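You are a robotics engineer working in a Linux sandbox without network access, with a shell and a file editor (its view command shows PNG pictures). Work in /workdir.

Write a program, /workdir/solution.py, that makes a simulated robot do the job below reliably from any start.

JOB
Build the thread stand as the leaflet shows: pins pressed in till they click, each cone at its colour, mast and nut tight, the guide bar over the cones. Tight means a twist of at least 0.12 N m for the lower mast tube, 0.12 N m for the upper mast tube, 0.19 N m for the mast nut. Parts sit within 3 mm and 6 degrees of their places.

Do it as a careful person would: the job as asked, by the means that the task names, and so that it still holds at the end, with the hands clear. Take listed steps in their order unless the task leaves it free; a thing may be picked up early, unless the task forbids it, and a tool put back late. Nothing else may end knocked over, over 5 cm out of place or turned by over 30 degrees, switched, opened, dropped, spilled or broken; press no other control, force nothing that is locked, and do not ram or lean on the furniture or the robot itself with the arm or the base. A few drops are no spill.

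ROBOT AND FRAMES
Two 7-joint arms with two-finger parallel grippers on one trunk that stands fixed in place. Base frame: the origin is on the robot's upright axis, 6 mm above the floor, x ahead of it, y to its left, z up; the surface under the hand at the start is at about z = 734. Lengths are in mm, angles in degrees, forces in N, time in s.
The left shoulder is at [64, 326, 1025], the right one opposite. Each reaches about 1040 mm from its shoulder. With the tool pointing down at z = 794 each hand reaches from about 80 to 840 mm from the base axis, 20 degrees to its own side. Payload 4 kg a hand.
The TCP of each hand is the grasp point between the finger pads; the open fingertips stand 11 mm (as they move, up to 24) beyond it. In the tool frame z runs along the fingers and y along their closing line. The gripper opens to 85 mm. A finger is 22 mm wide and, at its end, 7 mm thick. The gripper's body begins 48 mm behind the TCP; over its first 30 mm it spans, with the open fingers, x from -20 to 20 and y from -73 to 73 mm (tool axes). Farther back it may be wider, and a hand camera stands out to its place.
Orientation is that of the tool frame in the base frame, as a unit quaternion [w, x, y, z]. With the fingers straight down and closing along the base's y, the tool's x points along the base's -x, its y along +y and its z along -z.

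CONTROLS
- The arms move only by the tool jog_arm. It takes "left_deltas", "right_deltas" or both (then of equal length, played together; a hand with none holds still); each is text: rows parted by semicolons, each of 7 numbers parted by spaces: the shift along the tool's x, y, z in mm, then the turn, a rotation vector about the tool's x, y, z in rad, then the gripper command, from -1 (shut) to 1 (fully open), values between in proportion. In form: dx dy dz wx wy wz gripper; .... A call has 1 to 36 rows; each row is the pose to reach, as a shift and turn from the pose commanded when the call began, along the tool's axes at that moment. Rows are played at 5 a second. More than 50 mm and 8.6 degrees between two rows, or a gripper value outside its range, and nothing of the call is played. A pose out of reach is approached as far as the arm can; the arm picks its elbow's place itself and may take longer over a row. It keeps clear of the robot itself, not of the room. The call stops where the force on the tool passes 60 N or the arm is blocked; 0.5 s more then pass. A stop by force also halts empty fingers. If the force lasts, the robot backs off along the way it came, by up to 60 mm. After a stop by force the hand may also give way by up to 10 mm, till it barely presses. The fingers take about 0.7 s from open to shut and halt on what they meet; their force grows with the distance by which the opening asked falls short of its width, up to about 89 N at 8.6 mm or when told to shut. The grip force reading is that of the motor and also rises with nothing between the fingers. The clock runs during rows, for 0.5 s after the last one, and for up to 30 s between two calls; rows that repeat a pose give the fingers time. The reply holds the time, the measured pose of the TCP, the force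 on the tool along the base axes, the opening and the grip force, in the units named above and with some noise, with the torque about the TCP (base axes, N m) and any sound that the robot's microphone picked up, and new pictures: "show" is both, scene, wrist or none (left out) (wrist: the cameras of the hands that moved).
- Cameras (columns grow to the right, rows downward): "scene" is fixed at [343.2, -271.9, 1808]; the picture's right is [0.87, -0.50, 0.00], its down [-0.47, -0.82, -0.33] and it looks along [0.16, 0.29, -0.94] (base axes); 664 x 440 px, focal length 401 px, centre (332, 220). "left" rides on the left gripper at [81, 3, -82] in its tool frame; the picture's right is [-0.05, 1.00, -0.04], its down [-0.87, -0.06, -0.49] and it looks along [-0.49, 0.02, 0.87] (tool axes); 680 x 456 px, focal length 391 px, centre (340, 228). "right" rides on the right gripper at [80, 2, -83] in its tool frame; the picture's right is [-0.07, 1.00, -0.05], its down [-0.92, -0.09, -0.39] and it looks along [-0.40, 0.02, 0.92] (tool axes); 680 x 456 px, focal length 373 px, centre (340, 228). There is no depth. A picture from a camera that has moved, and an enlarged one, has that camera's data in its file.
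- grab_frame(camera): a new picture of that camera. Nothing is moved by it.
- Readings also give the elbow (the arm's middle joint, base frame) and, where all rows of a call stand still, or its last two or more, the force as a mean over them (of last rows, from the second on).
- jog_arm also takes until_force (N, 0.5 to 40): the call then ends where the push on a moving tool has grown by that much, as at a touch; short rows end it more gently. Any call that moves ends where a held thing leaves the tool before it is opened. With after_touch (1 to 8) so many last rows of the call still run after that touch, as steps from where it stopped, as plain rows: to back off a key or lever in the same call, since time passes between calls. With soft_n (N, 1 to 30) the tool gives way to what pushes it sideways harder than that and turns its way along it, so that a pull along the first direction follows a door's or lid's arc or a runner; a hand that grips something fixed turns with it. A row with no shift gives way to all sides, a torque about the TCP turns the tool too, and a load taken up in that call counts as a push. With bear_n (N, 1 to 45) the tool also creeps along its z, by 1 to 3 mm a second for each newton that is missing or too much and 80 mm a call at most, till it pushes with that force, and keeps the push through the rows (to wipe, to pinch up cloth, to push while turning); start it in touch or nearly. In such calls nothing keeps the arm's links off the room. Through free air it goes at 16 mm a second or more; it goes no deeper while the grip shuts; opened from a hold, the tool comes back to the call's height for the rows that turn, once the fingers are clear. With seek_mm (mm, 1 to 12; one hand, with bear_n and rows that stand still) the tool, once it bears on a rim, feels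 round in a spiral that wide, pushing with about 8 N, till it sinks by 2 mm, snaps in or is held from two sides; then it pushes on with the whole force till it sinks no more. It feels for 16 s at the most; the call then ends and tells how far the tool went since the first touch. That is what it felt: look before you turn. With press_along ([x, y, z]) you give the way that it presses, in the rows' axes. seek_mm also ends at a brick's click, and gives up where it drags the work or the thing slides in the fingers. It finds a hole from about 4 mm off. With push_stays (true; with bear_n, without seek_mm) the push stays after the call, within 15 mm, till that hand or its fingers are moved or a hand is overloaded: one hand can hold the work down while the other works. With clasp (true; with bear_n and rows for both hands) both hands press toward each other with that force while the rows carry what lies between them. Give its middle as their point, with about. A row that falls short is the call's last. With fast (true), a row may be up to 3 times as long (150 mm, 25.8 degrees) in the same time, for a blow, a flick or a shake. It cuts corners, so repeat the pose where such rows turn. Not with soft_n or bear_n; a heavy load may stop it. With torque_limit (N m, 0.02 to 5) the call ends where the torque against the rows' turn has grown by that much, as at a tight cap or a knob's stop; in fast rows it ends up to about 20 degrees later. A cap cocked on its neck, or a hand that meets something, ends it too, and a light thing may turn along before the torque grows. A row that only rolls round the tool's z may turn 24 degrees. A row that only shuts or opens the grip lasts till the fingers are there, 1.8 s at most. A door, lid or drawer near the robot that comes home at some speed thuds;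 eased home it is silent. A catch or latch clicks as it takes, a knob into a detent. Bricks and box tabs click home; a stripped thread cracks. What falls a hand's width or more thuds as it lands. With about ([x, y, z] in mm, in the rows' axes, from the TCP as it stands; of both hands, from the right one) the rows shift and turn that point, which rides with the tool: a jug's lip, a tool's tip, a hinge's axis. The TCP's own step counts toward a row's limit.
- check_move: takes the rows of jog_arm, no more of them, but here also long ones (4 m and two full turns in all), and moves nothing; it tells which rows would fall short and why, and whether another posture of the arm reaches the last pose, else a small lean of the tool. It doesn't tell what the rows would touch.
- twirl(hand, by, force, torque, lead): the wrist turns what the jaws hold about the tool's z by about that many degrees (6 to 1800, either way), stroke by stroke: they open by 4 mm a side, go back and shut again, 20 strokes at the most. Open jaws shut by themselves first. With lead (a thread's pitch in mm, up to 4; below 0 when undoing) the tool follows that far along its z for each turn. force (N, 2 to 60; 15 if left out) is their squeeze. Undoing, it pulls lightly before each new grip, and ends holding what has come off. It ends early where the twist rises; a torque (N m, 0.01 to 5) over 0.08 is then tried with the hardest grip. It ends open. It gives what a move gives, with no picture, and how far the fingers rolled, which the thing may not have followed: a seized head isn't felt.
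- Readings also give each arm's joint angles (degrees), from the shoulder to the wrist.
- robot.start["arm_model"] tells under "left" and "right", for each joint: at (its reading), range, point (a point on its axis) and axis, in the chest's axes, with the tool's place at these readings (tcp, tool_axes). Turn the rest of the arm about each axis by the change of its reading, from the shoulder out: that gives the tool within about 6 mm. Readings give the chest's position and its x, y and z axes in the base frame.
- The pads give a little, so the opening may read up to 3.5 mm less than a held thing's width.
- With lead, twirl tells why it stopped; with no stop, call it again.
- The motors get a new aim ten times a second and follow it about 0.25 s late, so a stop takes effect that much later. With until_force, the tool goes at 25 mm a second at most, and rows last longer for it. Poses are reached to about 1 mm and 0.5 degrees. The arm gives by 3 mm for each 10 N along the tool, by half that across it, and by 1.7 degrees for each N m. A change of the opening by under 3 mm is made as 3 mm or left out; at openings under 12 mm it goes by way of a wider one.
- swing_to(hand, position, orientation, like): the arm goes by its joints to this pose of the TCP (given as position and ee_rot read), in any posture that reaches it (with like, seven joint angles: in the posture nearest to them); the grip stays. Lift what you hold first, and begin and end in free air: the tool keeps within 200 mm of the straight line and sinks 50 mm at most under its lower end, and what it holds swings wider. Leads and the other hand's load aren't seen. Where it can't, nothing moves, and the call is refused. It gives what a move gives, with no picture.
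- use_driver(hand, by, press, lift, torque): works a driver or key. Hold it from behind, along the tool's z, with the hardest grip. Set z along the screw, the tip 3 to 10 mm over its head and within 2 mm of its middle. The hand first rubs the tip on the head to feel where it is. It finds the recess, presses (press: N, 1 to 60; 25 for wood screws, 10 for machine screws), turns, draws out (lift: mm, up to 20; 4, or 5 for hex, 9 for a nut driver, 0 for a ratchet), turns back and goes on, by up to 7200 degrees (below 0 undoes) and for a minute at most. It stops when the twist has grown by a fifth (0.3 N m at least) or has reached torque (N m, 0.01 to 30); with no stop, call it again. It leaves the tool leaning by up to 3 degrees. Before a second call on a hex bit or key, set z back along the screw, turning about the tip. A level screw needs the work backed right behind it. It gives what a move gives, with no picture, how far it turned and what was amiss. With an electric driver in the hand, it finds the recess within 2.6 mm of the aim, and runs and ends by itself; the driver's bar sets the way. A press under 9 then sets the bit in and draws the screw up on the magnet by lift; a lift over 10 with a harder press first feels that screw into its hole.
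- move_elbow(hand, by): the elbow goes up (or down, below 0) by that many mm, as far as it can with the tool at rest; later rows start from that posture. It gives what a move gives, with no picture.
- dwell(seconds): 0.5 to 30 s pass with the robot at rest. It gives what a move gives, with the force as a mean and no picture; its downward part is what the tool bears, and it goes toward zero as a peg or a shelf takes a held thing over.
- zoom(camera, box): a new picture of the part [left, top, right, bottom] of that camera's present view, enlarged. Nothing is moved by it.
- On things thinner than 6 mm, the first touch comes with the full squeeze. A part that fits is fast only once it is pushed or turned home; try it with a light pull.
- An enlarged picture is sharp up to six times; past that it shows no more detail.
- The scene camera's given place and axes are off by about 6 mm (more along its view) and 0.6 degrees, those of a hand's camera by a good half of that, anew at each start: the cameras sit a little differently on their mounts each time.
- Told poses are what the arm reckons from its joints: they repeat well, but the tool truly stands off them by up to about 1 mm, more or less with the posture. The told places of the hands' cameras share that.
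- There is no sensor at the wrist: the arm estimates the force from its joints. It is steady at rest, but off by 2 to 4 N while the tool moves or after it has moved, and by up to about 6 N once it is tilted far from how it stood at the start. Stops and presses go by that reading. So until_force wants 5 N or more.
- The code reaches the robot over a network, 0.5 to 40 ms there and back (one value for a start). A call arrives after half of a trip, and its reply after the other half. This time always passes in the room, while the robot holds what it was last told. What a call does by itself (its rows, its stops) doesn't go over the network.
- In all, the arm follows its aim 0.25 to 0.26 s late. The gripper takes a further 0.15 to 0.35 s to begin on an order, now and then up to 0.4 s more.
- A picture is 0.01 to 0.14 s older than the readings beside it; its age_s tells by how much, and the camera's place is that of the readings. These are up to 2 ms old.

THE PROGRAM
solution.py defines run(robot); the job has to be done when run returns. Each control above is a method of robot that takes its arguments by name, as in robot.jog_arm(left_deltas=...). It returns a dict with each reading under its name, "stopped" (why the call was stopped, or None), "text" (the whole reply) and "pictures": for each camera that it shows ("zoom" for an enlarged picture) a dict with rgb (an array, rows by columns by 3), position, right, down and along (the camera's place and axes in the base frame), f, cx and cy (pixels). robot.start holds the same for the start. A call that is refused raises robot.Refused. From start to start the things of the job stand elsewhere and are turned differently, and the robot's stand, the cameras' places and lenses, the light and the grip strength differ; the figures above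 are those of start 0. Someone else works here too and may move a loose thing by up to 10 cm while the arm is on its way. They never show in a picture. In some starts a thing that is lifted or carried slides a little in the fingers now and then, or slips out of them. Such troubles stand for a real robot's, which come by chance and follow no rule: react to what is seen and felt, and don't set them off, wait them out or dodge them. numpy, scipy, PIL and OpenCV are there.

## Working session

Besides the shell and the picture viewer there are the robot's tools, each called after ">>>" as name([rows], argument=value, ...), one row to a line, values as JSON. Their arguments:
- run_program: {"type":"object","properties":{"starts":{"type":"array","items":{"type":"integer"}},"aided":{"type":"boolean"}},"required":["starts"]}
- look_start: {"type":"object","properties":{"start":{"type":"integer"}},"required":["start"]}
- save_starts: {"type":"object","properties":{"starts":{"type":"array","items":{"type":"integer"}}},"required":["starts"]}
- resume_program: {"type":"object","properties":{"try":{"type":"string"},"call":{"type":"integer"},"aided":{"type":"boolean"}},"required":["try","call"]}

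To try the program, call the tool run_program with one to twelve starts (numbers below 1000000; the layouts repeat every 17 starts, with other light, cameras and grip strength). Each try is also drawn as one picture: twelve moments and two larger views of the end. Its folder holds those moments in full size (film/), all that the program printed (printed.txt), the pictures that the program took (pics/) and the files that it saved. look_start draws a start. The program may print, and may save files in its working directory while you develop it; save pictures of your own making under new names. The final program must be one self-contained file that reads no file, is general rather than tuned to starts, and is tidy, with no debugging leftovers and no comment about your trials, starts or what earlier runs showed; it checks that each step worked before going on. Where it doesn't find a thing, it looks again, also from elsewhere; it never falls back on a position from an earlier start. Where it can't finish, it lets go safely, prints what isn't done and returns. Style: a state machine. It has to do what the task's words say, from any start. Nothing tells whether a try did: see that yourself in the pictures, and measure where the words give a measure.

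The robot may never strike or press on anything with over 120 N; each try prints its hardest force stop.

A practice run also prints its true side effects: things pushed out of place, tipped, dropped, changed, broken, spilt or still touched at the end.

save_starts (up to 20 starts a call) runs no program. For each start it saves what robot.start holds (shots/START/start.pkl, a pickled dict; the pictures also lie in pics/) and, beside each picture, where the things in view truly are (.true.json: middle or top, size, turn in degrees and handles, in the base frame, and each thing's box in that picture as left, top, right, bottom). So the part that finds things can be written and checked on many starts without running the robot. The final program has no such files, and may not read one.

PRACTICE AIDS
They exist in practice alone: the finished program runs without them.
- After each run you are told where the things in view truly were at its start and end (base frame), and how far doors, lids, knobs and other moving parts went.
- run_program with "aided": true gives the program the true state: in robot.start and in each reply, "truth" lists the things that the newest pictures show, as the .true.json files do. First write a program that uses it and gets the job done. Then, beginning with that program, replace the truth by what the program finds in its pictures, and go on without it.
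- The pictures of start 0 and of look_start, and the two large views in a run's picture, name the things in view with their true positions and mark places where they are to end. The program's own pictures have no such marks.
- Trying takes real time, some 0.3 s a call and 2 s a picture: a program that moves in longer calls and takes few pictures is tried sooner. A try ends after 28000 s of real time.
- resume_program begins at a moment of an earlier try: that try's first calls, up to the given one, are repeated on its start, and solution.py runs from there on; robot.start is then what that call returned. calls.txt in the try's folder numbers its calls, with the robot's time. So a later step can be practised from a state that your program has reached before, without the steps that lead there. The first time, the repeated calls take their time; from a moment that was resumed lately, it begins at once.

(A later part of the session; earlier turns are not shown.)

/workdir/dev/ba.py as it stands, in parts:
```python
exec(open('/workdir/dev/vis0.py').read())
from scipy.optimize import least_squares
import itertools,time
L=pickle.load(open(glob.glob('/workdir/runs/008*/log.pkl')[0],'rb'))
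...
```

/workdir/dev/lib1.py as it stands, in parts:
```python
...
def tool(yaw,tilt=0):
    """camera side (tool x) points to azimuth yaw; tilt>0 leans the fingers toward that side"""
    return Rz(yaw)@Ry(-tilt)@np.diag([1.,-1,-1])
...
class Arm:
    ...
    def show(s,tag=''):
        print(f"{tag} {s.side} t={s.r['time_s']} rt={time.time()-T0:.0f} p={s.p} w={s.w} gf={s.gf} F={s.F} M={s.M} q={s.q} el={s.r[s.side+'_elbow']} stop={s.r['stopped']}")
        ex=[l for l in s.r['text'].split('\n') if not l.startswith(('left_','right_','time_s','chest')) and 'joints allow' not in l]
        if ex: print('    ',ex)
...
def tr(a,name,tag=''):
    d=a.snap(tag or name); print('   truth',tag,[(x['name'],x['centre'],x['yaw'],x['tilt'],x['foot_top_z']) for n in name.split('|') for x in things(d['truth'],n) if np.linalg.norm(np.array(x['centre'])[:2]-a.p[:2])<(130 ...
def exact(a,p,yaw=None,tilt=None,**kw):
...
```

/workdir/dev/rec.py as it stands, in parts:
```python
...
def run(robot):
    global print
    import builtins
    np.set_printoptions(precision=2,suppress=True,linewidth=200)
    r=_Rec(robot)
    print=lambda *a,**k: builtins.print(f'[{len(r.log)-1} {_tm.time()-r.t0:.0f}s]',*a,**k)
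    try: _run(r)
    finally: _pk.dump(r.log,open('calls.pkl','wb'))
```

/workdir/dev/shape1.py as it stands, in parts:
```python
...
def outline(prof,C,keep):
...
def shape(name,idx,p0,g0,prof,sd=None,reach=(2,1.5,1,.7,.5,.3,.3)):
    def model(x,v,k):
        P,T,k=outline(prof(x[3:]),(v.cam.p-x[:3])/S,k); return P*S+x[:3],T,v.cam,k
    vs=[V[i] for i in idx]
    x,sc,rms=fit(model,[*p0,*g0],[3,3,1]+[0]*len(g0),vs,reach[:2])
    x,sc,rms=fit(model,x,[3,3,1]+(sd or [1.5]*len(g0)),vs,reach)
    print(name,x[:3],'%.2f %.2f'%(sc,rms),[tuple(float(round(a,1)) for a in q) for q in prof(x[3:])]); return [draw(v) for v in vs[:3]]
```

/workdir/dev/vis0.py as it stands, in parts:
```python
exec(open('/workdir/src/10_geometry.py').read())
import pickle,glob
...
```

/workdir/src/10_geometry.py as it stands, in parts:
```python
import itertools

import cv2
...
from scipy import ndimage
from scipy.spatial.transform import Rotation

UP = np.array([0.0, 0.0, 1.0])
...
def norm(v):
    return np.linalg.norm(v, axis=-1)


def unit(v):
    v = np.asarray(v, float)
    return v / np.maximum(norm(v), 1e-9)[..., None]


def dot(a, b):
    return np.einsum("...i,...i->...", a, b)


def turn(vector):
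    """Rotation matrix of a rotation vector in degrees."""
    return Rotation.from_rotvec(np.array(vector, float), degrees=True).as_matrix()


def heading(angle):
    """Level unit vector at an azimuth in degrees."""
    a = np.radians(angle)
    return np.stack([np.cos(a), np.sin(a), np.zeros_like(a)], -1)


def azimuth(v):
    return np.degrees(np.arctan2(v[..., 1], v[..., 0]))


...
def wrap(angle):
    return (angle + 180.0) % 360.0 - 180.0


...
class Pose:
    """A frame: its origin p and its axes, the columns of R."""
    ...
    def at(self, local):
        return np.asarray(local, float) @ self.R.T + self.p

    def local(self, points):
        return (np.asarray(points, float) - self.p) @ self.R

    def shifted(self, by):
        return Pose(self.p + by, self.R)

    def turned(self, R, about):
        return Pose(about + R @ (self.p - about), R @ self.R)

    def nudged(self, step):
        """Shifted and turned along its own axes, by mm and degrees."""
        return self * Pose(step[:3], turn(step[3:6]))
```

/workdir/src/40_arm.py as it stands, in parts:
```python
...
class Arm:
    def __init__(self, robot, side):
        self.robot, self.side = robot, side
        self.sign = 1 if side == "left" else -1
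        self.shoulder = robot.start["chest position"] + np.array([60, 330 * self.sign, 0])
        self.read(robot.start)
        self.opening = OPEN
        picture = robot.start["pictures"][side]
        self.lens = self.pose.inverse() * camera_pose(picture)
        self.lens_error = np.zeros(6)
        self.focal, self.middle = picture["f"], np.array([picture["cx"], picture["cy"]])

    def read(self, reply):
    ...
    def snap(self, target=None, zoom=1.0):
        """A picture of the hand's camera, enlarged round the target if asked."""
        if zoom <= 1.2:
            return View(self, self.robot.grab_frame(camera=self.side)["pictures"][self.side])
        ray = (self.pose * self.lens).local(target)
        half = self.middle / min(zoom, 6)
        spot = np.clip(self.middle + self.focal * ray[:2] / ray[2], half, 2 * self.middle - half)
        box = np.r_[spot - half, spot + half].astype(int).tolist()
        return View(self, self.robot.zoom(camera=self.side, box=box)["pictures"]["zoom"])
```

```bash
cd /workdir && python3 - <<'EOF'
s=open('src/10_geometry.py').read()
s=s.replace("import itertools\n","import functools\nimport itertools\n").replace("from scipy.spatial.transform","from scipy.optimize import least_squares\nfrom scipy.spatial.transform")
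open('src/10_geometry.py','w').write(s)
EOF
cat > src/20_shapes.py <<'EOF'

# ------------------------------------------------------------------- parts

# Lowest and highest hue (degrees), saturation and value (0 to 1) of each paint.
PAINTS = {
    "red": ((-28, 0.40, 0.15), (12, 1, 1)),
    "yellow": ((30, 0.35, 0.25), (72, 1, 1)),
    "green": ((80, 0.15, 0.10), (180, 1, 1)),
    "blue": ((195, 0.20, 0.15), (265, 1, 1)),
    "brass": ((20, 0.45, 0.15), (65, 1, 1)),
    "steel": ((-60, 0, 0.10), (300, 0.45, 1)),
    "white": ((-60, 0, 0.42), (300, 0.33, 1)),
    "black": ((-60, 0, 0), (300, 0.6, 0.45)),
}
COLOURS = ("red", "yellow", "green", "blue")

# Sizes of a kit whose pins stand 64 mm apart. Profiles are (radius, height).
PIN = [(0, 0), (3.7, 0), (3.7, 10.1), (7.2, 10.1), (7.2, 13), (3.8, 13), (3.8, 71.9),
       (1.9, 76.3), (0, 76.3)]
TUBE = [(0, 0), (8.3, 0), (8.3, 4.2), (10.5, 4.2), (10.5, 15.2), (6.3, 15.2), (6.3, 96), (3.8, 96)]
LOWER = TUBE + [(3.8, 104.2), (2.9, 106.3), (0, 106.3)]
UPPER = TUBE + [(3.8, 121), (2.9, 122.6), (0, 122.6)]
HOLDER = [(4.3, 0), (18.4, 0), (18.4, 3.9), (12.9, 3.9), (12.9, 19.5), (8.7, 30.8), (4.3, 30.8)]
CONE = [(13.5, 0), (21.1, 0), (21.1, 4.8), (25.7, 8.5), (17.9, 75.9), (11.5, 77.6),
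        (10.4, 85.4), (7.6, 85.4)]
NUT = [(4.2, 0), (8.9, 0), (8.9, 4.3), (13.1, 4.3), (13.1, 13.6), (4.2, 13.6)]
ROW = (-96, -32, 32, 96)
BASE_HEIGHT, BOARD_HEIGHT = 17.3, 8.7


def line(a, b, spacing=4.0):
    """Points along an edge, each with the stretch of the edge that it stands for."""
    a, b = np.array(a, float), np.array(b, float)
    count = int(np.ceil(norm(b - a) / spacing))
    step = (b - a) / count
    return np.c_[a + np.outer(np.arange(count) + 0.5, step), np.tile(step, (count, 1))]


def ring(centre, radius):
    count = int(np.clip(2 * radius, 8, 32))
    out = radius * heading(np.arange(count) * 360 / count)
    return np.c_[centre + out, np.cross(UP, out) * 2 * np.pi / count]


def rectangle(centre, half_x, half_y, spacing=4.0):
    corners = np.array([(-1, -1, 0), (1, -1, 0), (1, 1, 0), (-1, 1, 0), (-1, -1, 0)])
    corners = centre + corners * [half_x, half_y, 0]
    return np.vstack([line(a, b, spacing) for a, b in itertools.pairwise(corners)])


def sheet(centre, half_x, half_y, spacing=6.0):
    x, y = (np.linspace(-h, h, int(2 * h / spacing) + 2) for h in (half_x, half_y))
    return centre + np.array([(a, b, 0) for a in x for b in y])


class Lathe:
    """A round part. Its frame has z along its axis and its origin in its foot."""

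    def __init__(self, name, profile, paint, size):
        self.name = name
        self.r, self.z = size * np.array(profile, float).T
        self.radius, self.length = self.r.max(), self.z.max()
        self.middle = UP * self.length / 2
        self.spots = [(paint, UP * self.length * share) for share in (0.3, 0.5, 0.7)]
        self.normals = unit(np.c_[np.diff(self.z), -np.diff(self.r)])
        corners = np.c_[self.r, 0 * self.r, self.z]
        self.flanks = np.vstack([line(a, b) for a, b, n in zip(corners, corners[1:], self.normals)
                                 if n[0] > 0.5])
        bends = np.diff(np.r_[-180, azimuth(self.normals), 180])
        self.rims = np.vstack([ring(UP * z, r) for r, z, bend in zip(self.r, self.z, bends)
                               if r > 0 and bend > 30])
        self.skin = np.vstack([self.rims, *(ring(UP * p[2], p[0]) for p in self.flanks)])[:, :3]

    def radius_at(self, z):
        return np.interp(z, self.z + 1e-6 * np.arange(len(self.z)), self.r, 0, 0)

    def edges(self, eye):
        """The outline and the rims that are seen from a point of its frame."""
        r, _, z, dr, _, dz = self.flanks.T
        cosine = (r + dr / dz * (eye[2] - z)) / max(norm(eye[:2]), 1e-6)
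        parts = [self.rims]
        for side in (1, -1):
            out = heading(azimuth(eye) + side * np.degrees(np.arccos(np.clip(cosine, -1, 1))))
            flank = np.c_[out[:, :2] * r[:, None], z, out[:, :2] * dr[:, None], dz]
            parts.append(flank[abs(cosine) < 1])
        edges = np.vstack(parts)
        points = edges[:, :3]
        rays = unit(eye - points)
        nearest = -dot(points[:, :2], rays[:, :2]) / (dot(rays[:, :2], rays[:, :2]) + 1e-9)
        levels = np.unique(np.r_[self.z - 0.05, self.z + 0.05])
        ways = np.c_[(levels - points[:, 2:]) / (rays[:, 2:] + 1e-9), nearest, 1 + 0 * nearest]
        passed = points[:, None] + np.maximum(ways, 0)[..., None] * rays[:, None]
        inside = norm(passed[..., :2]) < self.radius_at(passed[..., 2]) - 0.2
        return edges[~(inside & (ways > 0.5)).any(1)]

    def rest(self, tilt, way, level):
        """Its pose on a level surface, leant one way, with its middle over the origin."""
        R = turn(heading(way + 90.0) * tilt)
        p = -R @ self.middle
        p[2] = level - (self.skin @ R[2]).min()
        return Pose(p, R)

    @functools.cached_property
    def lying_tilt(self):
        return min(range(60, 120), key=lambda tilt: self.rest(tilt, 0, 0).at(self.middle)[2])


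class Base:
    """The base plate. Its origin is the middle of its top, x runs along the holes."""
    name = "base"

    def __init__(self, size):
        self.middle = np.zeros(3)
        self.half = size * np.array([130.8, 50.3])
        self.holes = size * np.array([(x, -17.5, 0) for x in ROW])
        self.labels = size * np.array([(x, -43.1, 0) for x in ROW])
        self.stud = size * np.array([0, 34.85, 0])
        self.outline = np.vstack([rectangle(self.middle, *self.half, 12),
                                  *(ring(hole, 3.8 * size) for hole in self.holes),
                                  *(rectangle(p, 10.55 * size, 3.3 * size) for p in self.labels)])
        self.outline[:, 3:] = 4 * unit(self.outline[:, 3:])
        self.spots = [("white", size * np.array([x, y, 0])) for x in (-115, 115) for y in (-30, 38)]
        self.skin = np.vstack([sheet(self.middle, *self.half), self.stud + UP * 10 * size])

    def edges(self, eye):
        return self.outline

    def rest(self, tilt, way, level):
        return Pose(UP * (level + BASE_HEIGHT), turn(UP * way))


class Bar:
    """The guide bar. Its origin is the foot of its hub, its stem runs along -y."""
    name = "guide bar"

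    def __init__(self, size):
        eyelets = [ring((x, -52.3, 11.7), 3.3) for x in ROW]
        beam = rectangle((0, -52.3, 11.7), 108.4, 7.4, 8)
        beam = beam[(abs(beam[:, 0]) > 7) | (beam[:, 1] < -50)]
        stem = [line((x, -45, 11.7), (x, -11, 11.7)) for x in (-6.8, 6.8)]
        hub = [ring(UP * 15.6, 10.6), ring(UP * 15.6, 4.2)]
        self.outline = size * np.vstack([beam, *eyelets, *stem, *hub])
        self.outline[:, 3:] = 4 * unit(self.outline[:, 3:])
        self.middle = size * np.array([0, -35, 7.8])
        spots = [(-64, -52.3), (64, -52.3), (0, -52.3), (0, -20)]
        self.spots = [("white", size * np.array([x, y, 11.7])) for x, y in spots]
        top = self.outline[:, :3]
        self.skin = np.vstack([top, top * [1, 1, -1] + UP * 15.6 * size])

    def edges(self, eye):
        return self.outline

    def rest(self, tilt, way, level):
        R = turn(UP * way) @ turn([tilt, 0, 0])
        p = -R @ self.middle
        p[2] = level - (self.skin @ R[2]).min()
        return Pose(p, R)

EOF
cat > src/30_vision.py <<'EOF'

# ------------------------------------------------------------------ vision

def camera_pose(picture):
    axes = np.stack([picture["right"], picture["down"], picture["along"]], 1)
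    return Pose(picture["position"], Rotation.from_matrix(axes).as_matrix())


def fingertip(width):
    """How far the fingertips stand beyond the TCP at this opening."""
    return np.sqrt(57.15**2 - (width / 2 - 5.9) ** 2) - 32.85


def finger_boxes(width):
    """One finger, as boxes (lowest corner, highest corner) in the tool's frame."""
    y, z = width / 2, fingertip(width)
    return np.array([[(-11, y, z - 16), (11, y + 7.6, z)],
                     [(-11, y, z - 37), (11, y + 14, z - 16)],
                     [(-19.5, y, z - 57), (19.5, y + 31, z - 37)]])


class View:
    """A picture from a hand's camera."""

    def __init__(self, arm, picture):
        self.arm, self.tool, self.width = arm, arm.pose, arm.width
        self.rgb, self.told = np.asarray(picture["rgb"], np.uint8), camera_pose(picture)
        self.f, self.centre = picture["f"], np.array([picture["cx"], picture["cy"]]) - 0.5
        self.size = np.array(self.rgb.shape[1::-1])
        self.place_camera()

    def place_camera(self):
        self.camera = self.told.nudged(self.arm.lens_error)
        self.open = np.pad(np.ones(self.size[::-1] - 8, np.uint8), 4)
        for box, side in itertools.product(finger_boxes(self.width), (1, -1)):
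            corners = np.array(list(itertools.product(*(box + [[-1], [1]]).T))) * [1, side, 1]
            hull = cv2.convexHull(self.project(self.tool.at(corners)).astype(np.int32))
            cv2.fillConvexPoly(self.open, hull, 0)

    def project(self, points):
        rays = self.camera.local(points)
        return self.centre + self.f * rays[..., :2] / np.maximum(rays[..., 2:], 5)

    def rays(self, pixels):
        return unit(np.c_[(pixels - self.centre) / self.f, np.ones(len(pixels))])

    def shows(self, points):
        u, v = np.moveaxis(np.clip(self.project(points) + 0.5, 0, self.size - 1).astype(int), -1, 0)
        return self.open[v, u] > 0

    @functools.cached_property
    def smooth(self):
        return cv2.GaussianBlur(self.rgb.astype(np.float32), (0, 0), 0.8) + 25

    @functools.cached_property
    def grain(self):
        """The way that edges run at each pixel: a vector of their doubled angle, 0 to 1 long."""
        light = np.log(self.smooth)
        gx, gy = (cv2.Sobel(light, -1, *way, scale=0.25) for way in ((1, 0), (0, 1)))
        xx, yy, xy = dot(gx, gx), dot(gy, gy), dot(gx, gy)
        faint = 0.003 + 4 * np.quantile((xx + yy)[::4, ::4], 0.3)
        return np.dstack([xx - yy, 2 * xy]) * (self.open / (xx + yy + faint))[..., None]

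    @functools.cached_property
    def hsv(self):
        hsv = cv2.cvtColor((self.smooth - 25).clip(0, 255) / 255, cv2.COLOR_RGB2HSV)
        hsv[..., 0] = (hsv[..., 0] + 60) % 360 - 60
        return hsv

    def painted(self, paint):
        return cv2.inRange(self.hsv, *PAINTS[paint]) & self.open

    def from_above(self, image, grid, level):
        """An image of this view laid onto the cells of a level plane."""
        plane = self.camera.R.T @ np.c_[[0, grid.step, 0], [grid.step, 0, 0],
                                        np.r_[grid.corner, level] - self.camera.p]
        lens = np.c_[[self.f, 0, 0], [0, self.f, 0], [*self.centre, 1]]
        return cv2.warpPerspective(image, lens @ plane, grid.shape[::-1],
                                   flags=cv2.WARP_INVERSE_MAP | cv2.INTER_NEAREST)

    def trace(self, shape, pose, screens=(), size=1.0):
        """A part's edges in this picture: points, pixels, normals and lengths."""
        edges = shape.edges(pose.local(self.camera.p)) * size
        points = pose.at(edges[:, :3])
        pixels = self.project(points)
        along = self.project(points + 0.1 * edges[:, 3:] @ pose.R.T) - pixels
        lengths = 10 * norm(along) * self.camera.local(points)[:, 2] / self.f
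        for part in screens:
            lengths = lengths * ~part.hides(points, self.camera.p)
        return points, pixels, unit(along)[:, ::-1] * [1, -1], lengths

    def probe(self, pixels, normals, reach):
        """The nearest clear edge along each normal: how far it is, and how well it agrees."""
        count = int(np.clip(2 * reach + 2, 4, 30))
        step = max(1.0, (2 * reach + 2) / count)
        ways = np.arange(-count, count + 1) * step
        spots = pixels[:, None] + ways[:, None] * normals[:, None]
        aside = normals[:, None, ::-1] * [1, -1]
        shades = sum(sample(self.smooth, spots + k * aside) for k in (-1.2, 0, 1.2))
        slopes = norm(shades[:, 2:] - shades[:, :-2])
        a, b, c = slopes[:, :-2], slopes[:, 1:-1], slopes[:, 2:]
        peaks = (b >= a) & (b > c)
        offsets = ways[2:-2] + peaks * step * (a - c) / np.minimum(2 * (a - 2 * b + c), -1e-6)
        agree = peaks * dot(sample(self.grain, spots[:, 2:-2]), doubled(normals)[:, None]).clip(0)
        best = np.arange(len(pixels)), np.argmax(agree * b**0.3 * np.exp(-0.5 * (offsets / reach) ** 2), 1)
        return offsets[best], agree[best]


def sample(image, pixels):
    return cv2.remap(image, np.ascontiguousarray(pixels, np.float32), None, cv2.INTER_LINEAR)


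def doubled(normals):
    x, y = normals.T
    return np.c_[x * x - y * y, 2 * x * y]


def calibrate(arms, views):
    """Finds how the cameras truly sit, so that the rays to the same features meet.

    Returns the points where they meet."""
    sift = cv2.SIFT_create(900, contrastThreshold=0.015, enable_precise_upscale=True)
    features = []
    for view in views:
        keys, marks = sift.detectAndCompute(cv2.cvtColor(view.rgb, cv2.COLOR_RGB2GRAY),
                                            cv2.erode(view.open, np.ones((25, 25))))
        features.append((view.rays(np.array([key.pt for key in keys]).reshape(-1, 2)), marks))
    pairs, rays = [], []
    for i, j in itertools.combinations([k for k, f in enumerate(features) if len(f[0]) > 2], 2):
        for best, second in cv2.BFMatcher().knnMatch(features[i][1], features[j][1], 2):
            if best.distance < 0.72 * second.distance:
                pairs.append((i, j))
                rays.append((features[i][0][best.queryIdx], features[j][0][best.trainIdx]))
    pairs, rays = np.array(pairs), np.array(rays)

    def meet(errors):
        cameras = [v.told.nudged(errors.reshape(2, 6)[arms.index(v.arm)]) for v in views]
        p, q = np.array([c.p for c in cameras])[pairs.T]
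        r, s = np.einsum("nkij,nkj->kni", np.array([c.R for c in cameras])[pairs], rays)
        across = np.cross(r, s)
        far_r, far_s = (dot(np.cross(q - p, w), across) / dot(across, across) for w in (s, r))
        gaps = dot(q - p, unit(across)) / np.hypot(far_r, far_s) * views[0].f
        sound = (np.minimum(far_r, far_s) > 120) & (norm(across) > 0.15)
        return gaps, p + r * far_r[:, None], sound

    spread = np.tile([3, 3, 6, 0.35, 0.35, 0.35], 2)
    errors = np.zeros(12)
    for limit, blur in ((14, 3), (4, 1), (1.5, 0.3)):
        gaps, _, sound = meet(errors)
        keep = sound & (abs(gaps) < limit)
        pairs, rays = pairs[keep], rays[keep]
        errors = least_squares(lambda e: np.r_[meet(e)[0], 0.1 * e / spread], errors,
                               loss="cauchy", f_scale=blur, x_scale=spread).x
    for arm, error in zip(arms, errors.reshape(2, 6)):
        arm.lens_error = error
    for view in views:
        view.place_camera()
    gaps, points, _ = meet(errors)
    return points[abs(gaps) < 0.6]

EOF
cat > dev/data.py <<'EOF'
import glob,pickle,sys,time,os
for f in sorted(glob.glob('/workdir/src/*.py')): exec(compile(open(f).read(),f,'exec'))
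np.set_printoptions(precision=2,suppress=True,linewidth=220)
cv2.setNumThreads(1)
def unpack(r):
    if isinstance(r,str): return r
    r=dict(r); r['pictures']={k:{**p,'rgb':cv2.imdecode(p['png'],1)} for k,p in r['pictures'].items()}; return r
class Fake: pass
SETS={int(f.split('start')[1].split('/')[0]):f for f in sorted(glob.glob('/workdir/runs/01[5-7]*/calls.pkl'))}
SETS.pop(33)
def load(s,cal=True):
    f=SETS.get(s,s); L=pickle.load(open(f,'rb')); rb=Fake(); rb.start=unpack(L[0][2]); A=[Arm(rb,k) for k in('left','right')]; V=[]; T=[]
    for n,kw,r,t in L:
        if isinstance(r,str): continue
        for x in r.get('truth') or []:
            if not any(y['name']==x['name'] and norm(np.subtract(y['centre'],x['centre']))<15 for y in T): T.append(x)
        if 'left_position' in r:
            for a in A: a.read(r)
        if n=='grab_frame': a=A[kw['camera']=='right']; V.append(View(a,unpack(r)['pictures'][a.side]))
    pts=None; c=f.replace('calls.pkl','cal.pkl')
    if cal:
        if not os.path.exists(c): pts=calibrate(A,V); pickle.dump(([a.lens_error for a in A],pts),open(c,'wb'))
        e,pts=pickle.load(open(c,'rb'))
        for a,x in zip(A,e): a.lens_error=x
        for v in V: v.place_camera()
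    return A,V,T,pts
EOF
cat > dev/t1.py <<'EOF'
exec(open('/workdir/dev/data.py').read())
for s in sorted(SETS)[int(sys.argv[1])::2]:
    t=time.time(); A,V,T,pts=load(s); e=[a.lens_error.copy() for a in A]; t=time.time()-t
    calibrate(A,[v for v in V if v.tool.p[2]>975])
    print(s,len(V),len(pts),'%.0fs'%t,e[0],e[1],'\n     d',A[0].lens_error-e[0],A[1].lens_error-e[1],flush=True)
EOF
export OMP_NUM_THREADS=1 OPENBLAS_NUM_THREADS=1; python3 dev/t1.py 0 > v/o0.txt 2>&1 & python3 dev/t1.py 1 > v/o1.txt 2>&1; wait; cat v/o0.txt v/o1.txt
```

```text
2 22 661 2s [-0.85 -3.81 -6.82  0.08 -0.26 -0.24] [ 3.6   0.19  4.34 -0.06  0.17 -0.13] 
     d [ 0.51  2.09 -6.43 -0.05 -0.04  0.  ] [ 0.71  3.51 -6.43  0.08 -0.05 -0.03]
18 22 686 2s [ 0.52 -2.87  0.27  0.02  0.1  -0.07] [-4.37 -0.57 -3.24 -0.22  0.1  -0.02] 
     d [-0.15 -6.09 12.75 -0.04  0.02 -0.03] [-0.61 -5.56 12.04 -0.   -0.   -0.03]
20 25 1518 3s [ 2.22  0.95 -7.29  0.1   0.01 -0.31] [-2.92  0.19 -0.33  0.44  0.15 -0.2 ] 
     d [ 0.04  0.17  0.16 -0.02 -0.02  0.03] [ 0.44 -0.49  0.31 -0.06 -0.05  0.02]
22 26 1961 3s [ 2.81  1.7   1.53  0.11  0.   -0.27] [-3.17  0.99 -4.34  0.1  -0.15  0.05] 
     d [-0.25  0.43 -0.29  0.02  0.03  0.02] [-0.27 -0.19  0.14 -0.04  0.05  0.  ]
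24 26 990 2s [-1.35 -1.8  -7.17 -0.27  0.02 -0.09] [ 1.77 -2.8   1.22 -0.4  -0.02  0.13] 
     d [-0.07  0.   -0.36 -0.01  0.01  0.03] [ 0.2  -0.   -0.04 -0.02 -0.01 -0.  ]
26 26 1879 3s [-0.97 -2.07 -0.07 -0.1   0.   -0.02] [-2.1   2.94 -1.91 -0.12  0.49  0.13] 
     d [ 0.48  0.12 -0.04 -0.   -0.08  0.02] [ 1.03  0.19 -0.52 -0.04 -0.08 -0.18]
28 26 1504 3s [ -1.16   0.63 -11.95   0.18  -0.03  -0.23] [ 0.39  0.21 -5.47 -0.18  0.14 -0.03] 
     d [-0.35 -0.19  0.11 -0.02  0.05 -0.03] [-0.09  0.39 -0.19  0.03  0.    0.03]
30 26 1165 3s [-0.33  2.44 -2.84  0.32 -0.13 -0.23] [-1.58  1.89  3.68  0.25 -0.05 -0.06] 
     d [-0.1   0.01 -0.05  0.    0.01 -0.01] [ 0.18 -0.22  0.22 -0.02 -0.01  0.01]
32 26 1611 3s [ 1.84 -2.35 -3.91 -0.11  0.11 -0.24] [2.41 0.16 4.18 0.33 0.02 0.12] 
     d [-0.11  0.14 -0.13 -0.    0.02  0.01] [-0.23 -0.14 -0.11 -0.03  0.03  0.  ]
17 26 2044 3s [ 0.67  1.72 -7.39  0.29 -0.35  0.45] [-0.37 -1.23  3.75  0.12  0.32 -0.02] 
     d [ 0.09 -0.24  0.12 -0.02 -0.01  0.  ] [-0.22  0.17  0.06  0.02  0.03 -0.01]
19 26 1029 3s [-3.59  1.72  4.77 -0.12  0.01 -0.32] [ 1.7  -3.79 -7.82 -0.08  0.05 -0.42] 
     d [ 0.07  0.76  0.01  0.08 -0.01 -0.  ] [-0.67  0.32  0.09  0.04  0.1   0.02]
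21 26 2106 3s [ 0.65 -2.37  0.78  0.01 -0.15  0.29] [  2.13   1.58 -13.09   0.13   0.2   -0.1 ] 
     d [-0.09  0.09 -0.14  0.    0.01  0.  ] [ 0.11 -0.25  0.02 -0.04  0.    0.  ]
23 26 1580 3s [-0.73 -2.29 -3.71 -0.38 -0.37 -0.05] [-3.64 -2.21  2.29  0.27  0.4   0.43] 
     d [ 0.15 -0.42  0.18 -0.05 -0.02 -0.05] [-0.54  0.26 -0.22  0.01  0.07  0.03]
25 26 1845 3s [ 2.48 -3.16  7.64 -0.07  0.15 -0.33] [ 0.91 -0.04  0.56 -0.05 -0.15 -0.26] 
     d [ 0.11  0.07  0.08  0.01 -0.01  0.  ] [ 0.15 -0.02  0.05  0.   -0.02 -0.  ]
27 26 1422 2s [-0.6   5.85  2.09  0.14 -0.25  0.23] [ 2.58  1.87 -7.89  0.09 -0.16  0.05] 
     d [-1.44 -2.03  0.89 -0.15  0.12 -0.  ] [ 0.32 -0.23  0.24  0.01 -0.03 -0.05]
29 26 1163 2s [ 0.14  0.77  4.35 -0.01 -0.15  0.45] [ 2.12  2.66  8.67  0.11 -0.13  0.08] 
     d [ 0.11 -0.14 -0.33 -0.05 -0.    0.  ] [-0.04 -0.83  0.15 -0.11  0.02 -0.03]
31 26 1191 2s [-1.37 -1.43 -3.6   0.07  0.42 -0.08] [ 1.01 -0.74 -2.98 -0.32 -0.24  0.15] 
     d [ 0.18  0.56 -0.32  0.03 -0.02 -0.03] [-0.01  0.12 -0.13  0.01 -0.01 -0.01]
35 26 1290 3s [ 0.84 -0.64 -3.3   0.09  0.21 -0.11] [ 0.09  0.55  1.64  0.01 -0.27 -0.27] 
     d [ 0.41 -0.01  0.04  0.   -0.05 -0.01] [-0.71  0.49  0.04  0.05  0.08  0.01]
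```

```bash
cd /workdir && cat > src/35_finding.py <<'EOF'

class Part:
    """A shape at a pose, and how well the pictures bear that out (0 to 1)."""

    def __init__(self, shape, pose, score=0.0, size=1.0):
        self.shape, self.pose, self.score, self.size = shape, pose, score, size

    @property
    def middle(self):
        return self.pose.at(self.shape.middle)

    @property
    def skin(self):
        return self.pose.at(self.shape.skin)

    def hides(self, points, eye):
        if not isinstance(self.shape, Lathe):
            return np.zeros(len(points), bool)
        points, rays = self.pose.local(points), unit(eye - points) @ self.pose.R
        ends = np.sort(([0.1, self.shape.length - 0.1] - points[:, 2:]) / (rays[:, 2:] + 1e-9))
        nearest = -dot(points[:, :2], rays[:, :2]) / (dot(rays[:, :2], rays[:, :2]) + 1e-9)
        ways = np.clip(nearest, *ends.T)
        passed = points + ways[:, None] * rays
        return (ways > 0) & (norm(passed[:, :2]) < self.shape.radius_at(passed[:, 2]) + 1)

    def overlaps(self, other):
        a, b = (np.array([p.pose.at(spot) for _, spot in p.shape.spots]) for p in (self, other))
        girth = sum(np.median(p.shape.r) if isinstance(p.shape, Lathe) else 5 for p in (self, other))
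        return norm((a[:, None] - b)[..., :2]).min() < girth


def fit(shape, pose, views, reaches, shift=(3, 3, 3), twist=(0, 0, 0), growth=0.0,
        axes=np.eye(3), screens=()):
    """Moves a shape till its edges lie on those in the pictures.

    It looks for edges within each of the reaches (mm) in turn. Shift, twist (along and
    about the axes) and growth tell how far off the given pose is likely to be."""
    spread = np.r_[shift, np.radians(twist), growth]
    moved, size = np.zeros(7), 1.0
    views = [view for view in views if view.shows(pose.at(shape.skin[::7])).mean() > 0.3]
    if not views:
        return Part(shape, pose)
    for reach in reaches:
        middle = pose.at(shape.middle)
        table = []
        for view in views:
            points, pixels, normals, lengths = view.trace(shape, pose, screens, size)
            mm = view.camera.local(points)[:, 2].clip(5) / view.f
            span = max(1.0, reach / np.median(mm))
            offsets, agree = view.probe(pixels, normals, span)
            pull = np.c_[normals, -dot(normals, pixels - view.centre) / view.f] @ view.camera.R.T
            arms = points - middle
            effect = np.c_[pull @ axes, np.cross(arms, pull) @ axes, dot(arms, pull)] * spread
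            table.append(np.c_[offsets / span, agree, lengths * view.shows(points),
                               effect / (mm * span)[:, None]])
        table = np.vstack(table)
        (misses, agree, lengths), effects = table[:, :3].T, table[:, 3:]
        step = np.zeros(7)
        for _ in range(8):
            weights = agree * lengths / (1 + 3 * (misses - effects @ step) ** 2) ** 2
            weighted = effects.T * weights
            step = np.linalg.solve(weighted @ effects + np.eye(7), weighted @ misses - moved)
        moved += step
        change = step * spread
        pose = pose.turned(turn(axes @ np.degrees(change[3:6])), middle).shifted(axes @ change[:3])
        size += change[6]
    support = lengths @ (agree * np.exp(-(misses - effects @ step) ** 2))
    return Part(shape, pose, support / (lengths.sum() + 30), size)


class Grid:
    """Square cells that cover a rectangle of the table."""

    def __init__(self, corner, far_corner, step=2.0):
        self.corner, self.step = np.array(corner, float), step
        self.shape = tuple(((far_corner - self.corner) / step).astype(int).tolist())

    def points(self, cells):
        return np.pad(self.corner + self.step * cells, ((0, 0), (0, 1)))

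    def read(self, image, points):
        """An image's values at points; 0 outside of it."""
        cells = np.rint((points[..., :2] - self.corner) / self.step).astype(int)
        within = np.clip(cells, 0, np.subtract(self.shape, 1))
        return image[within[..., 0], within[..., 1]] * (within == cells).all(-1)


class Search:
    """Looks for shapes at every cell of a grid, in several pictures at once."""

    def __init__(self, views, grid):
        self.views, self.grid = views, grid
        self.painted = functools.cache(lambda paint: [view.painted(paint) for view in views])
        self.share = functools.cache(self.share)

    def count(self, masks, level):
        return sum(view.from_above(mask, self.grid, level) for view, mask in zip(self.views, masks))

    def share(self, paint, level):
        """Which share of the pictures shows this paint at each cell of a level."""
        seen = self.count([view.open for view in self.views], level)
        return self.count(self.painted(paint), level) / np.maximum(seen, 1.5, dtype=np.float32)

    def match(self, shape, rest, places):
        """How well the pictures' edges follow a shape's, at places near each other."""
        centre = places.mean(0)
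        support, total = np.zeros((2, len(places)))
        for view in self.views:
            if not view.shows(rest.at(shape.middle) + places[::9]).any():
                continue
            points, _, normals, lengths = view.trace(shape, rest.shifted(centre))
            marks = np.searchsorted(np.cumsum(lengths), (np.arange(40) + 0.5) / 40 * lengths.sum())
            rays = (view.camera.local(points[marks]).astype(np.float32)
                    + ((places - centre) @ view.camera.R).astype(np.float32)[:, None])
            lens = np.c_[[view.f, 0, 0], [0, view.f, 0], [*view.centre, 1], np.zeros(3)]
            pixels = cv2.perspectiveTransform(rays, lens)
            grain = sample(view.grain, pixels).reshape(len(places), -1)
            support += grain @ doubled(normals[marks]).ravel().astype(np.float32) * lengths.sum() / 40
            total += sample(view.open, pixels).sum(1) * lengths.sum() / 40
        return support / (total + 0.4 * total.max() + 1)

    def guesses(self, shape, rests, count, spots=None):
        """The likeliest poses of a shape that rests in one of the given ways."""
        best, choice = np.zeros(self.grid.shape), np.zeros(self.grid.shape, int)
        for index, rest in enumerate(rests):
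            cells = None
            for paint, spot in spots or shape.spots:
                spot = rest.at(spot)
                share = self.share(paint, 4 * round(spot[2] / 4))
                if cells is None:
                    cells = np.argwhere(share > 0.45) - np.rint(spot[:2] / self.grid.step).astype(int)
                    cells = cells[((cells >= 0) & (cells < self.grid.shape)).all(1)]
                cells = cells[self.grid.read(share, self.grid.points(cells) + spot) > 0.45]
            tiles = cells // 40 @ [1, 1000]
            for tile in np.unique(tiles):
                near = cells[tiles == tile]
                scores = self.match(shape, rest, self.grid.points(near))
                better = scores > best[tuple(near.T)]
                best[tuple(near[better].T)], choice[tuple(near[better].T)] = scores[better], index
        peaks = np.argwhere((best == ndimage.maximum_filter(best, 9)) & (best > 0.08))
        peaks = peaks[np.argsort(-best[tuple(peaks.T)])[:count]]
        self.dbg = best[tuple(peaks.T)]
        return [rests[choice[tuple(cell)]].shifted(place)
                for cell, place in zip(peaks, self.grid.points(peaks))]

EOF
cat > dev/t2.py <<'EOF'
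exec(open('/workdir/dev/data.py').read())
for s in sorted(SETS)[int(sys.argv[1])::2]:
    if s in(2,18): continue
    A,V,T,pts=load(s); t=time.time(); S=Search(V,Grid((260,-830),(920,730)))
    b=Base(1.0); spots=[(c,b.labels[k]) for k,c in((2,'green'),(3,'blue'),(0,'red'))]+b.spots
    G=S.guesses(b,[b.rest(0,w,l) for l in range(720,765,8) for w in range(0,360,2)],3,spots); t1=time.time()
    P=[fit(b,g,V,(8,5,3,2,1,1),(6,6,6),(0,0,2),.03) for g in G]
    tb=[x for x in T if 'base' in x['name']][0]
    print(s,'%.1f %.1f'%(t1-t,time.time()-t1),S.dbg,[(round(float(p.score),2)) for p in P],P[0].pose.p-[*tb['centre'][:2],tb['foot_top_z'][0]+17.3*P[0].size],'%.1f'%wrap(azimuth(P[0].pose.R[:,0])-tb['yaw']),'%.3f %.3f'%(P[0].size,tb['size'][0]/261.6),flush=True)
    pickle.dump((P[0].pose.p,P[0].pose.R,P[0].size),open(SETS[s].replace('calls','base'),'wb'))
EOF
cat > dev/par.sh <<'EOF'
export OMP_NUM_THREADS=1 OPENBLAS_NUM_THREADS=1; f=$1; shift; python3 dev/$f.py 0 "$@" > v/o0.txt 2>&1 & python3 dev/$f.py 1 "$@" > v/o1.txt 2>&1; wait; cat v/o0.txt v/o1.txt
EOF
sh dev/par.sh t2
```

```text
20 2.4 0.1 [0.56] [0.78] [-0.03 -0.19  0.3 ] 0.2 1.016 1.013
22 2.6 0.1 [0.37] [0.76] [-0.98  0.85  0.72] 0.6 1.009 1.009
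24 2.3 0.1 [0.34] [0.88] [-0.05  0.19 -0.28] 0.1 0.960 0.959
26 2.4 0.1 [0.45] [0.66] [-0.92 -1.6   0.98] -0.2 0.988 0.990
28 2.4 0.1 [0.33] [0.77] [0.21 0.36 1.42] 0.3 0.954 0.956
30 2.4 0.1 [0.4] [0.84] [ 0.23 -0.37 -0.46] 0.3 0.977 0.979
17 2.5 0.1 [0.36] [0.83] [ 0.25 -0.2   0.45] -0.0 0.959 0.959
19 2.5 0.1 [0.48] [0.8] [ 0.85 -0.2  -0.15] -0.3 1.004 1.002
21 2.2 0.1 [0.44] [0.85] [ 0.32 -0.81 -0.33] 0.2 0.971 0.971
23 2.5 0.1 [0.38] [0.69] [-0.16 -0.14  0.28] -0.4 1.024 1.021
25 2.4 0.1 [0.48] [0.85] [0.21 0.3  0.41] 0.1 1.014 1.013
27 2.4 0.1 [0.38] [0.77] [-0.23  0.04  1.82] -0.4 0.960 0.963
Traceback (most recent call last):
  File "/workdir/dev/t2.py", line 9, in <module>
    print(s,'%.1f %.1f'%(t1-t,time.time()-t1),S.dbg,[(round(float(p.score),2)) for p in P],P[0].pose.p-[*tb['centre'][:2],tb['foot_top_z'][0]+17.3*P[0].size],'%.1f'%wrap(azimuth(P[0].pose.R[:,0])-tb['yaw']),'%.3f %.3f'%(P[0].size,tb['size'][0]/261.6),flush=True)
                                                                                           ~^^^
IndexError: list index out of rangedev/par.sh: line 2:  3297 Killed                     python3 dev/$f.py 0 "$@" > v/o0.txt 2>&1
```

```bash
cd /workdir && python3 - <<'EOF'
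s=open('src/30_vision.py').read()
a=s.index("    @functools.cached_property\n    def hsv"); b=s.index("    def from_above")
s=s[:a]+'''    @functools.cached_property
    def paints(self):
        """One bit for each of the paints that a pixel may show."""
        hsv = cv2.cvtColor((self.smooth - 25).clip(0, 254) / 255, cv2.COLOR_RGB2HSV)
        hsv[..., 0] = (hsv[..., 0] + 60) % 360 - 60
        return sum((cv2.inRange(hsv, *bounds) & self.open) << bit
                   for bit, bounds in enumerate(PAINTS.values()))

    def painted(self, paint):
        return self.paints >> list(PAINTS).index(paint) & 1

'''+s[b:]
open('src/30_vision.py','w').write(s)
s=open('src/35_finding.py').read()
s=s.replace('''        self.views, self.grid = views, grid
        self.painted = functools.cache(lambda paint: [view.painted(paint) for view in views])
        self.share = functools.cache(self.share)
''','''        self.views, self.grid, self.shares = views, grid, {}
''')
a=s.index("    def count(self"); b=s.index("    def match")
s=s[:a]+'''    def share(self, paint, level):
        """Which share of the pictures shows this paint at each cell of a level."""
        if (paint, level) not in self.shares:
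            seen = sum(v.from_above(v.open, self.grid, level) for v in self.views)
            painted = sum(v.from_above(v.painted(paint), self.grid, level) for v in self.views)
            self.shares[paint, level] = painted / np.maximum(seen, 1.5, dtype=np.float32)
        return self.shares[paint, level]

'''+s[b:]
open('src/35_finding.py','w').write(s)
EOF
cat > dev/t3.py <<'EOF'
exec(open('/workdir/dev/data.py').read())
import colorsys
for s in sorted(SETS):
    if s in(2,18): continue
    A,V,T,pts=load(s); o=f'{s}'
    def col(P):
        c=[]
        for p in P:
            for v in V:
                if v.shows(p): u,w=v.project(p).round().astype(int); c.append(colorsys.rgb_to_hsv(*(v.rgb[w-1:w+2,u-1:u+2].mean((0,1))/255)))
        if not c: return '         '
        c=np.array(c); c[:,0]=(c[:,0]*360+60)%360-60; m=np.median(c,0); return '%3d %2d %2d'%(m[0],min(99,m[1]*100),min(99,m[2]*100))
    tb=[x for x in T if 'base' in x['name']][0]; b=Base(tb['size'][0]/261.6); B=Pose([*tb['centre'][:2],tb['foot_top_z'][0]+17.3],turn(UP*tb['yaw']))
    for l in b.labels: o+='|'+col([B.at(l)])
    o+='|'+col([B.at(p) for _,p in b.spots])+'|'
    for n in('red','yellow th','green','blue','upper','lower','spool pin','holder','nut'):
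        o+='|'+col([np.array(x['centre'])+[8*(n=='nut'),0,6*(n=='nut')] for x in T if n in x['name'] and 'board' not in x['name']])
    print(o,flush=True)
EOF
echo "   labels r,y,g,b | base || red yellow green blue upper lower pin holder nut"; python3 dev/t3.py
```

```text
   labels r,y,g,b | base || red yellow green blue upper lower pin holder nut
17|  1 63 73| 44 72 88|116 40 49|222 52 58| 42 19 74|| -1 75 49| 42 85 60|127 51 39|223 67 39| 34 79 38| 15 21 38| 38 18 37|174 10 20|         
19| 10 64 75| 46 68 89|109 43 51|223 40 52| 42 28 79||  6 66 69| 43 66 76|121 48 52|220 53 39| 37 83 42| 38 30 43| 41 34 43| 49 13 18|         
20|  1 51 87| 46 52 97|103 41 61|225 38 66| 33 19 89|| -1 67 52| 40 73 72|116 48 38|220 53 44| 36 84 42| 30 37 46| 31 18 47|192  7 29|         
21|  0 69 64| 38 73 86|110 43 46|222 52 53| 39 21 80||  0 67 55| 53 45 99|113 39 50|220 51 61| 34 84 51| 29 25 50| 37 24 38| 45  7 20|         
22|  3 66 80| 54 56 95|122 33 66|227 30 73| 40  7 93||  7 69 60| 44 73 85|125 46 55|222 53 58| 33 75 50| 35 27 48| 16 12 48|227  7 25|         
23|  2 67 79| 45 78 94|130 44 54|220 59 65| 60 14 80|| -2 71 45| 42 72 76|135 50 45|215 56 52| 38 83 35| 21 25 36| 63 10 40|170 12 22|242 11 33
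24|  5 69 81| 45 79 97|115 44 53|221 58 63| 37 24 80||  7 76 62| 46 86 61|129 49 33|221 60 35| 38 88 37| 41 44 42| 36 29 53| 37 11 23| 45  8 32
25|  0 61 76| 41 68 96|119 37 50|226 52 61| 13 18 81|| -1 63 66| 42 72 74|126 41 35|219 58 65| 32 81 43| 29 26 42| 11 12 38| 79 10 19|         
26|  7 61 92| 42 62 99| 92 37 59|229 32 64| 32 25 96|| -1 70 64| 48 63 99|115 41 47|223 54 72| 33 79 59| 19 23 65| 30 33 59| 27 16 25|         
27|  9 68 76| 51 61 92|102 40 52|230 32 56| 31 21 83|| 10 71 54| 49 75 79|125 43 52|219 54 49| 42 79 44| 57 17 48| 28 32 47| 26 12 23| 43  8 36
28|  2 58 87| 49 57 99|107 38 66|219 35 67| 40 23 92||  5 77 59| 43 89 56|123 50 27|223 59 37| 35 82 48| 33 23 45| 37 25 44| 49  8 19|         
29| 12 70 80| 49 60 93|114 37 53|226 43 59| 42 25 86||  0 72 54| 42 79 79|113 41 36|223 59 60| 35 79 46| 22 31 48| 37 28 62| 38 15 24| 32 12 38
30| -1 64 88| 48 51 98|106 40 63|219 45 62| 36 24 90||  2 71 56| 42 78 84|116 43 40|221 57 65| 37 88 53| 34 29 53| 35 28 49| 42  8 21| 27 10 38
31|  5 66 74| 45 69 88|117 40 53|221 55 58| 39 21 78||  5 73 62| 47 83 71|129 46 44|221 62 68| 37 81 45| 37 23 43| 35 17 47|148  4 22|167  5 35
32|  6 61 64| 46 67 83|124 42 48|217 48 50| 60 18 70||  2 69 61| 48 79 83|123 46 49|217 59 35| 39 79 34| 53 18 33| 51 17 41|118  8 22|         
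35| 10 72 66| 45 74 83|112 39 46|224 53 49| 41 25 71||  9 77 48| 45 79 57|112 43 40|224 54 37| 34 82 34| 33 21 37| 35 34 38| 55 13 21| 61 10 29
```

```bash
cd /workdir && python3 - <<'EOF'
s=open('src/20_shapes.py').read()
s=s.replace('((-28, 0.40, 0.15), (12, 1, 1))','((-28, 0.42, 0.15), (21, 1, 1))').replace('(300, 0.45, 1))','(300, 0.6, 1))').replace('((-60, 0, 0.42), (300, 0.33, 1))','((-60, 0, 0.5), (300, 0.4, 1))').replace('((-60, 0, 0), (300, 0.6, 0.45))','((-60, 0, 0), (300, 0.4, 0.48))').replace('((30, 0.35, 0.25), (72, 1, 1))','((28, 0.30, 0.25), (72, 1, 1))').replace('((20, 0.45, 0.15), (65, 1, 1))','((20, 0.55, 0.15), (65, 1, 1))')
open('src/20_shapes.py','w').write(s)
EOF
sh dev/par.sh t2 | tail -12 | cut -c1-100 | grep -E "^(29|31|32|35)"
cat > dev/t4.py <<'EOF'
exec(open('/workdir/dev/data.py').read())
sel=[int(a) for a in sys.argv[2:]] or [s for s in sorted(SETS) if s not in(2,18)]
for s in sel[int(sys.argv[1])::2]:
    A,V,T,pts=load(s); S=Search(V,Grid((260,-830),(920,730))); p,R,z=pickle.load(open(SETS[s].replace('calls','base'),'rb')); tab=p[2]-17.3*z
    K=[(Lathe(c,CONE,c,z),1,c+' th') for c in COLOURS]+[(Lathe('hold',HOLDER,'black',z),4,'holder'),(Lathe('up',UPPER,'brass',z),1,'upper'),(Lathe('low',LOWER,'steel',z),1,'lower'),(Lathe('pin',PIN,'steel',z),4,'spool pin'),(Lathe('nut',NUT,'black',z),1,'nut'),(Bar(z),1,'bar')]
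    known=[]; o=f'{s}'
    for sh,n,key in K:
        t=time.time(); tr=[x for x in T if key in x['name'] and 'board' not in x['name']]
        if key=='bar': rests=[sh.rest(2,w,tab+10.5) for w in range(0,360,3)]
        else: rests=[sh.rest(0,0,tab+l) for l in(0,9.5)]
        G=S.guesses(sh,rests,n+3)
        P=[fit(sh,g,V,(3,2,1.5,1,1),(2,2,2),(2,2,2*(key=='bar')),screens=known) for g in G]
        o+=f' |{sh.name} {time.time()-t:.0f}s'
        for q,d in zip(P,S.dbg):
            e=min([norm(q.middle-x['centre']) for x in tr]+[99]); ok=e<(9 if key=='bar' else 4)
            if ok or q.score>.25: o+=' %s%d/%d'%('' if ok else 'x',d*100,q.score*100)
            if ok: known.append(q)
    print(o,flush=True)
EOF
sh dev/par.sh t4
```

```text
32 2.3 0.1 [0.37] [0.81] [-0.26  0.7   0.23] 0.4 1.025 1.024
29 2.2 0.1 [0.35] [0.84] [-0.81  0.54 -0.1 ] -0.2 0.981 0.982
31 2.2 0.1 [0.39] [0.77] [-0.55  0.67 -0.72] -0.2 1.014 1.013
35 2.2 0.1 [0.46] [0.79] [ 0.84 -1.16 -1.33] -0.3 0.971 0.967
Still running in the background as job /tmp/bash_jobs.1000/cc12bfda1678 (pid 3333).
```

```bash
cd /workdir; kill -- -$(cat /tmp/bash_jobs.1000/cc12bfda1678/pid); cat v/o0.txt v/o1.txt; free -m
```

```text
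17 |red 1s 43/49 |yellow 3s 50/51 |green 0s 46/53 |blue 0s 51/54 |hold 3s 49/60 47/64 46/59 45/56 |up 1s 43/59 |low 7s 36/55 x20/26 x18/25 |pin 7s 39/44 32/45 30/43 28/45 x26/30 |nut 3s x50/69 x28/28 x26/41 |guide bar 18s x44/69 x27/27
20 |red 1s 44/47 |yellow 3s 46/50 |green 0s 43/47 |blue 0s 50/50 |hold 3s 51/56 48/56 48/55 46/54 |up 0s 42/53 |low 6s 37/52 |pin 6s 35/42 33/42 32/39 29/44 x27/34 |nut 3s x50/64 |guide bar 130s x47/61 x28/43 x25/31 21/29
22 |red 1s 53/57 |yellow 1s 46/51 |green 0s |blue 1s 51/58 |hold 2s 49/58 47/61 46/57 44/57 |up 0s 43/59 |low 7s 36/54 x22/27 x20/27 |pin 7s 33/50 33/47 33/50 33/44 |nut 2s x51/70 x24/33 |guide bar 152s x34/60
24 |red 1s 49/57 |yellow 3s 41/51 |green 0s 43/48 |blue 0s 50/58 |hold 3s 54/63 53/64 52/62 48/61 |up 1s 41/56 |low 7s 31/52 |pin 7s 34/46 34/48 30/34 27/41 x25/37 |nut 3s 56/77 x25/29 x22/29 |guide bar 18s x41/63 x26/32 x24/28 x22/26
26 |red 1s 41/39 |yellow 3s x38/36 |green 0s 41/41 |blue 0s 39/39 |hold 2s 51/47 48/52 44/48 42/53 x22/25 |up 2s 39/35 |low 7s 26/33 |pin 7s 33/43 29/38 28/38 28/38 x25/30 |nut 2s x39/39 x27/30 x21/33 |guide bar 67s x43/50 x26/32
19 |red 1s 35/51 |yellow 1s 45/54 |green 0s |blue 0s 50/56 |hold 2s 54/61 53/60 52/59 51/60 x30/25 |up 0s 50/61 x30/31 x25/31 x24/35 |low 6s 36/53 x20/35 x19/39 x18/32 |pin 6s 35/42 33/44 x33/31 32/44 30/44 x24/32 |nut 2s x54/65 x31/45 x27/42 |guide bar 51s x43/65
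21 |red 2s 44/51 |yellow 1s 51/60 |green 0s 44/53 |blue 0s 53/57 |hold 2s 49/63 44/58 43/55 40/57 |up 1s 48/58 |low 6s 34/50 |pin 6s 36/47 35/52 31/45 27/43 |nut 2s x52/68 x26/49 |guide bar 45s x40/70 x19/46
23 |red 1s 42/48 |yellow 3s 46/52 |green 0s 47/52 |blue 1s 43/52 |hold 3s 56/63 53/58 51/55 46/60 |up 1s 44/52 |low 7s 36/50 x17/27 |pin 8s 36/45 32/45 31/47 x27/31 26/46 |nut 3s 52/60 |guide bar 59s x41/65 x24/44
25 |red 1s 49/55 |yellow 1s 48/53 |green 0s 46/53 |blue 0s 35/59 |hold 3s 55/70 51/65 51/63 51/63 |up 1s 53/64 |low 7s 35/56 |pin 7s 35/46 28/49 27/43 27/46 x25/26 |nut 3s x57/73 x28/42 x27/46 |guide bar 115s x40/70
27 |red 1s 48/55 |yellow 3s 51/56 |green 0s 43/51 |blue 0s 48/54 |hold 3s 52/55 51/60 46/51 45/51 |up 0s 43/60 |low 7s 36/58 x19/30 x17/25 |pin 8s 36/39 31/45 27/36 27/39 x25/33 |nut 3s 55/65 x24/31 |guide bar 72s x35/56 x24/35 x23/29 x23/30
29 |red 1s 47/53 |yellow 4s 47/57 |green 0s 50/51 |blue 0s |hold 2s 56/68 53/63 50/64 37/52 |up 1s 49/59 x12/26 |low 7s 32/51 x18/32 x18/30 x17/29 |pin 6s 39/47 34/52 31/44 x26/34 25/41 x22/33 x21/33 |nut 2s 48/75 x25/32 x21/28 |guide bar 49s 40/67
               total        used        free      shared  buff/cache   available
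Mem:            3983         786        2848          13         568        3197
Swap:              0           0           0
```

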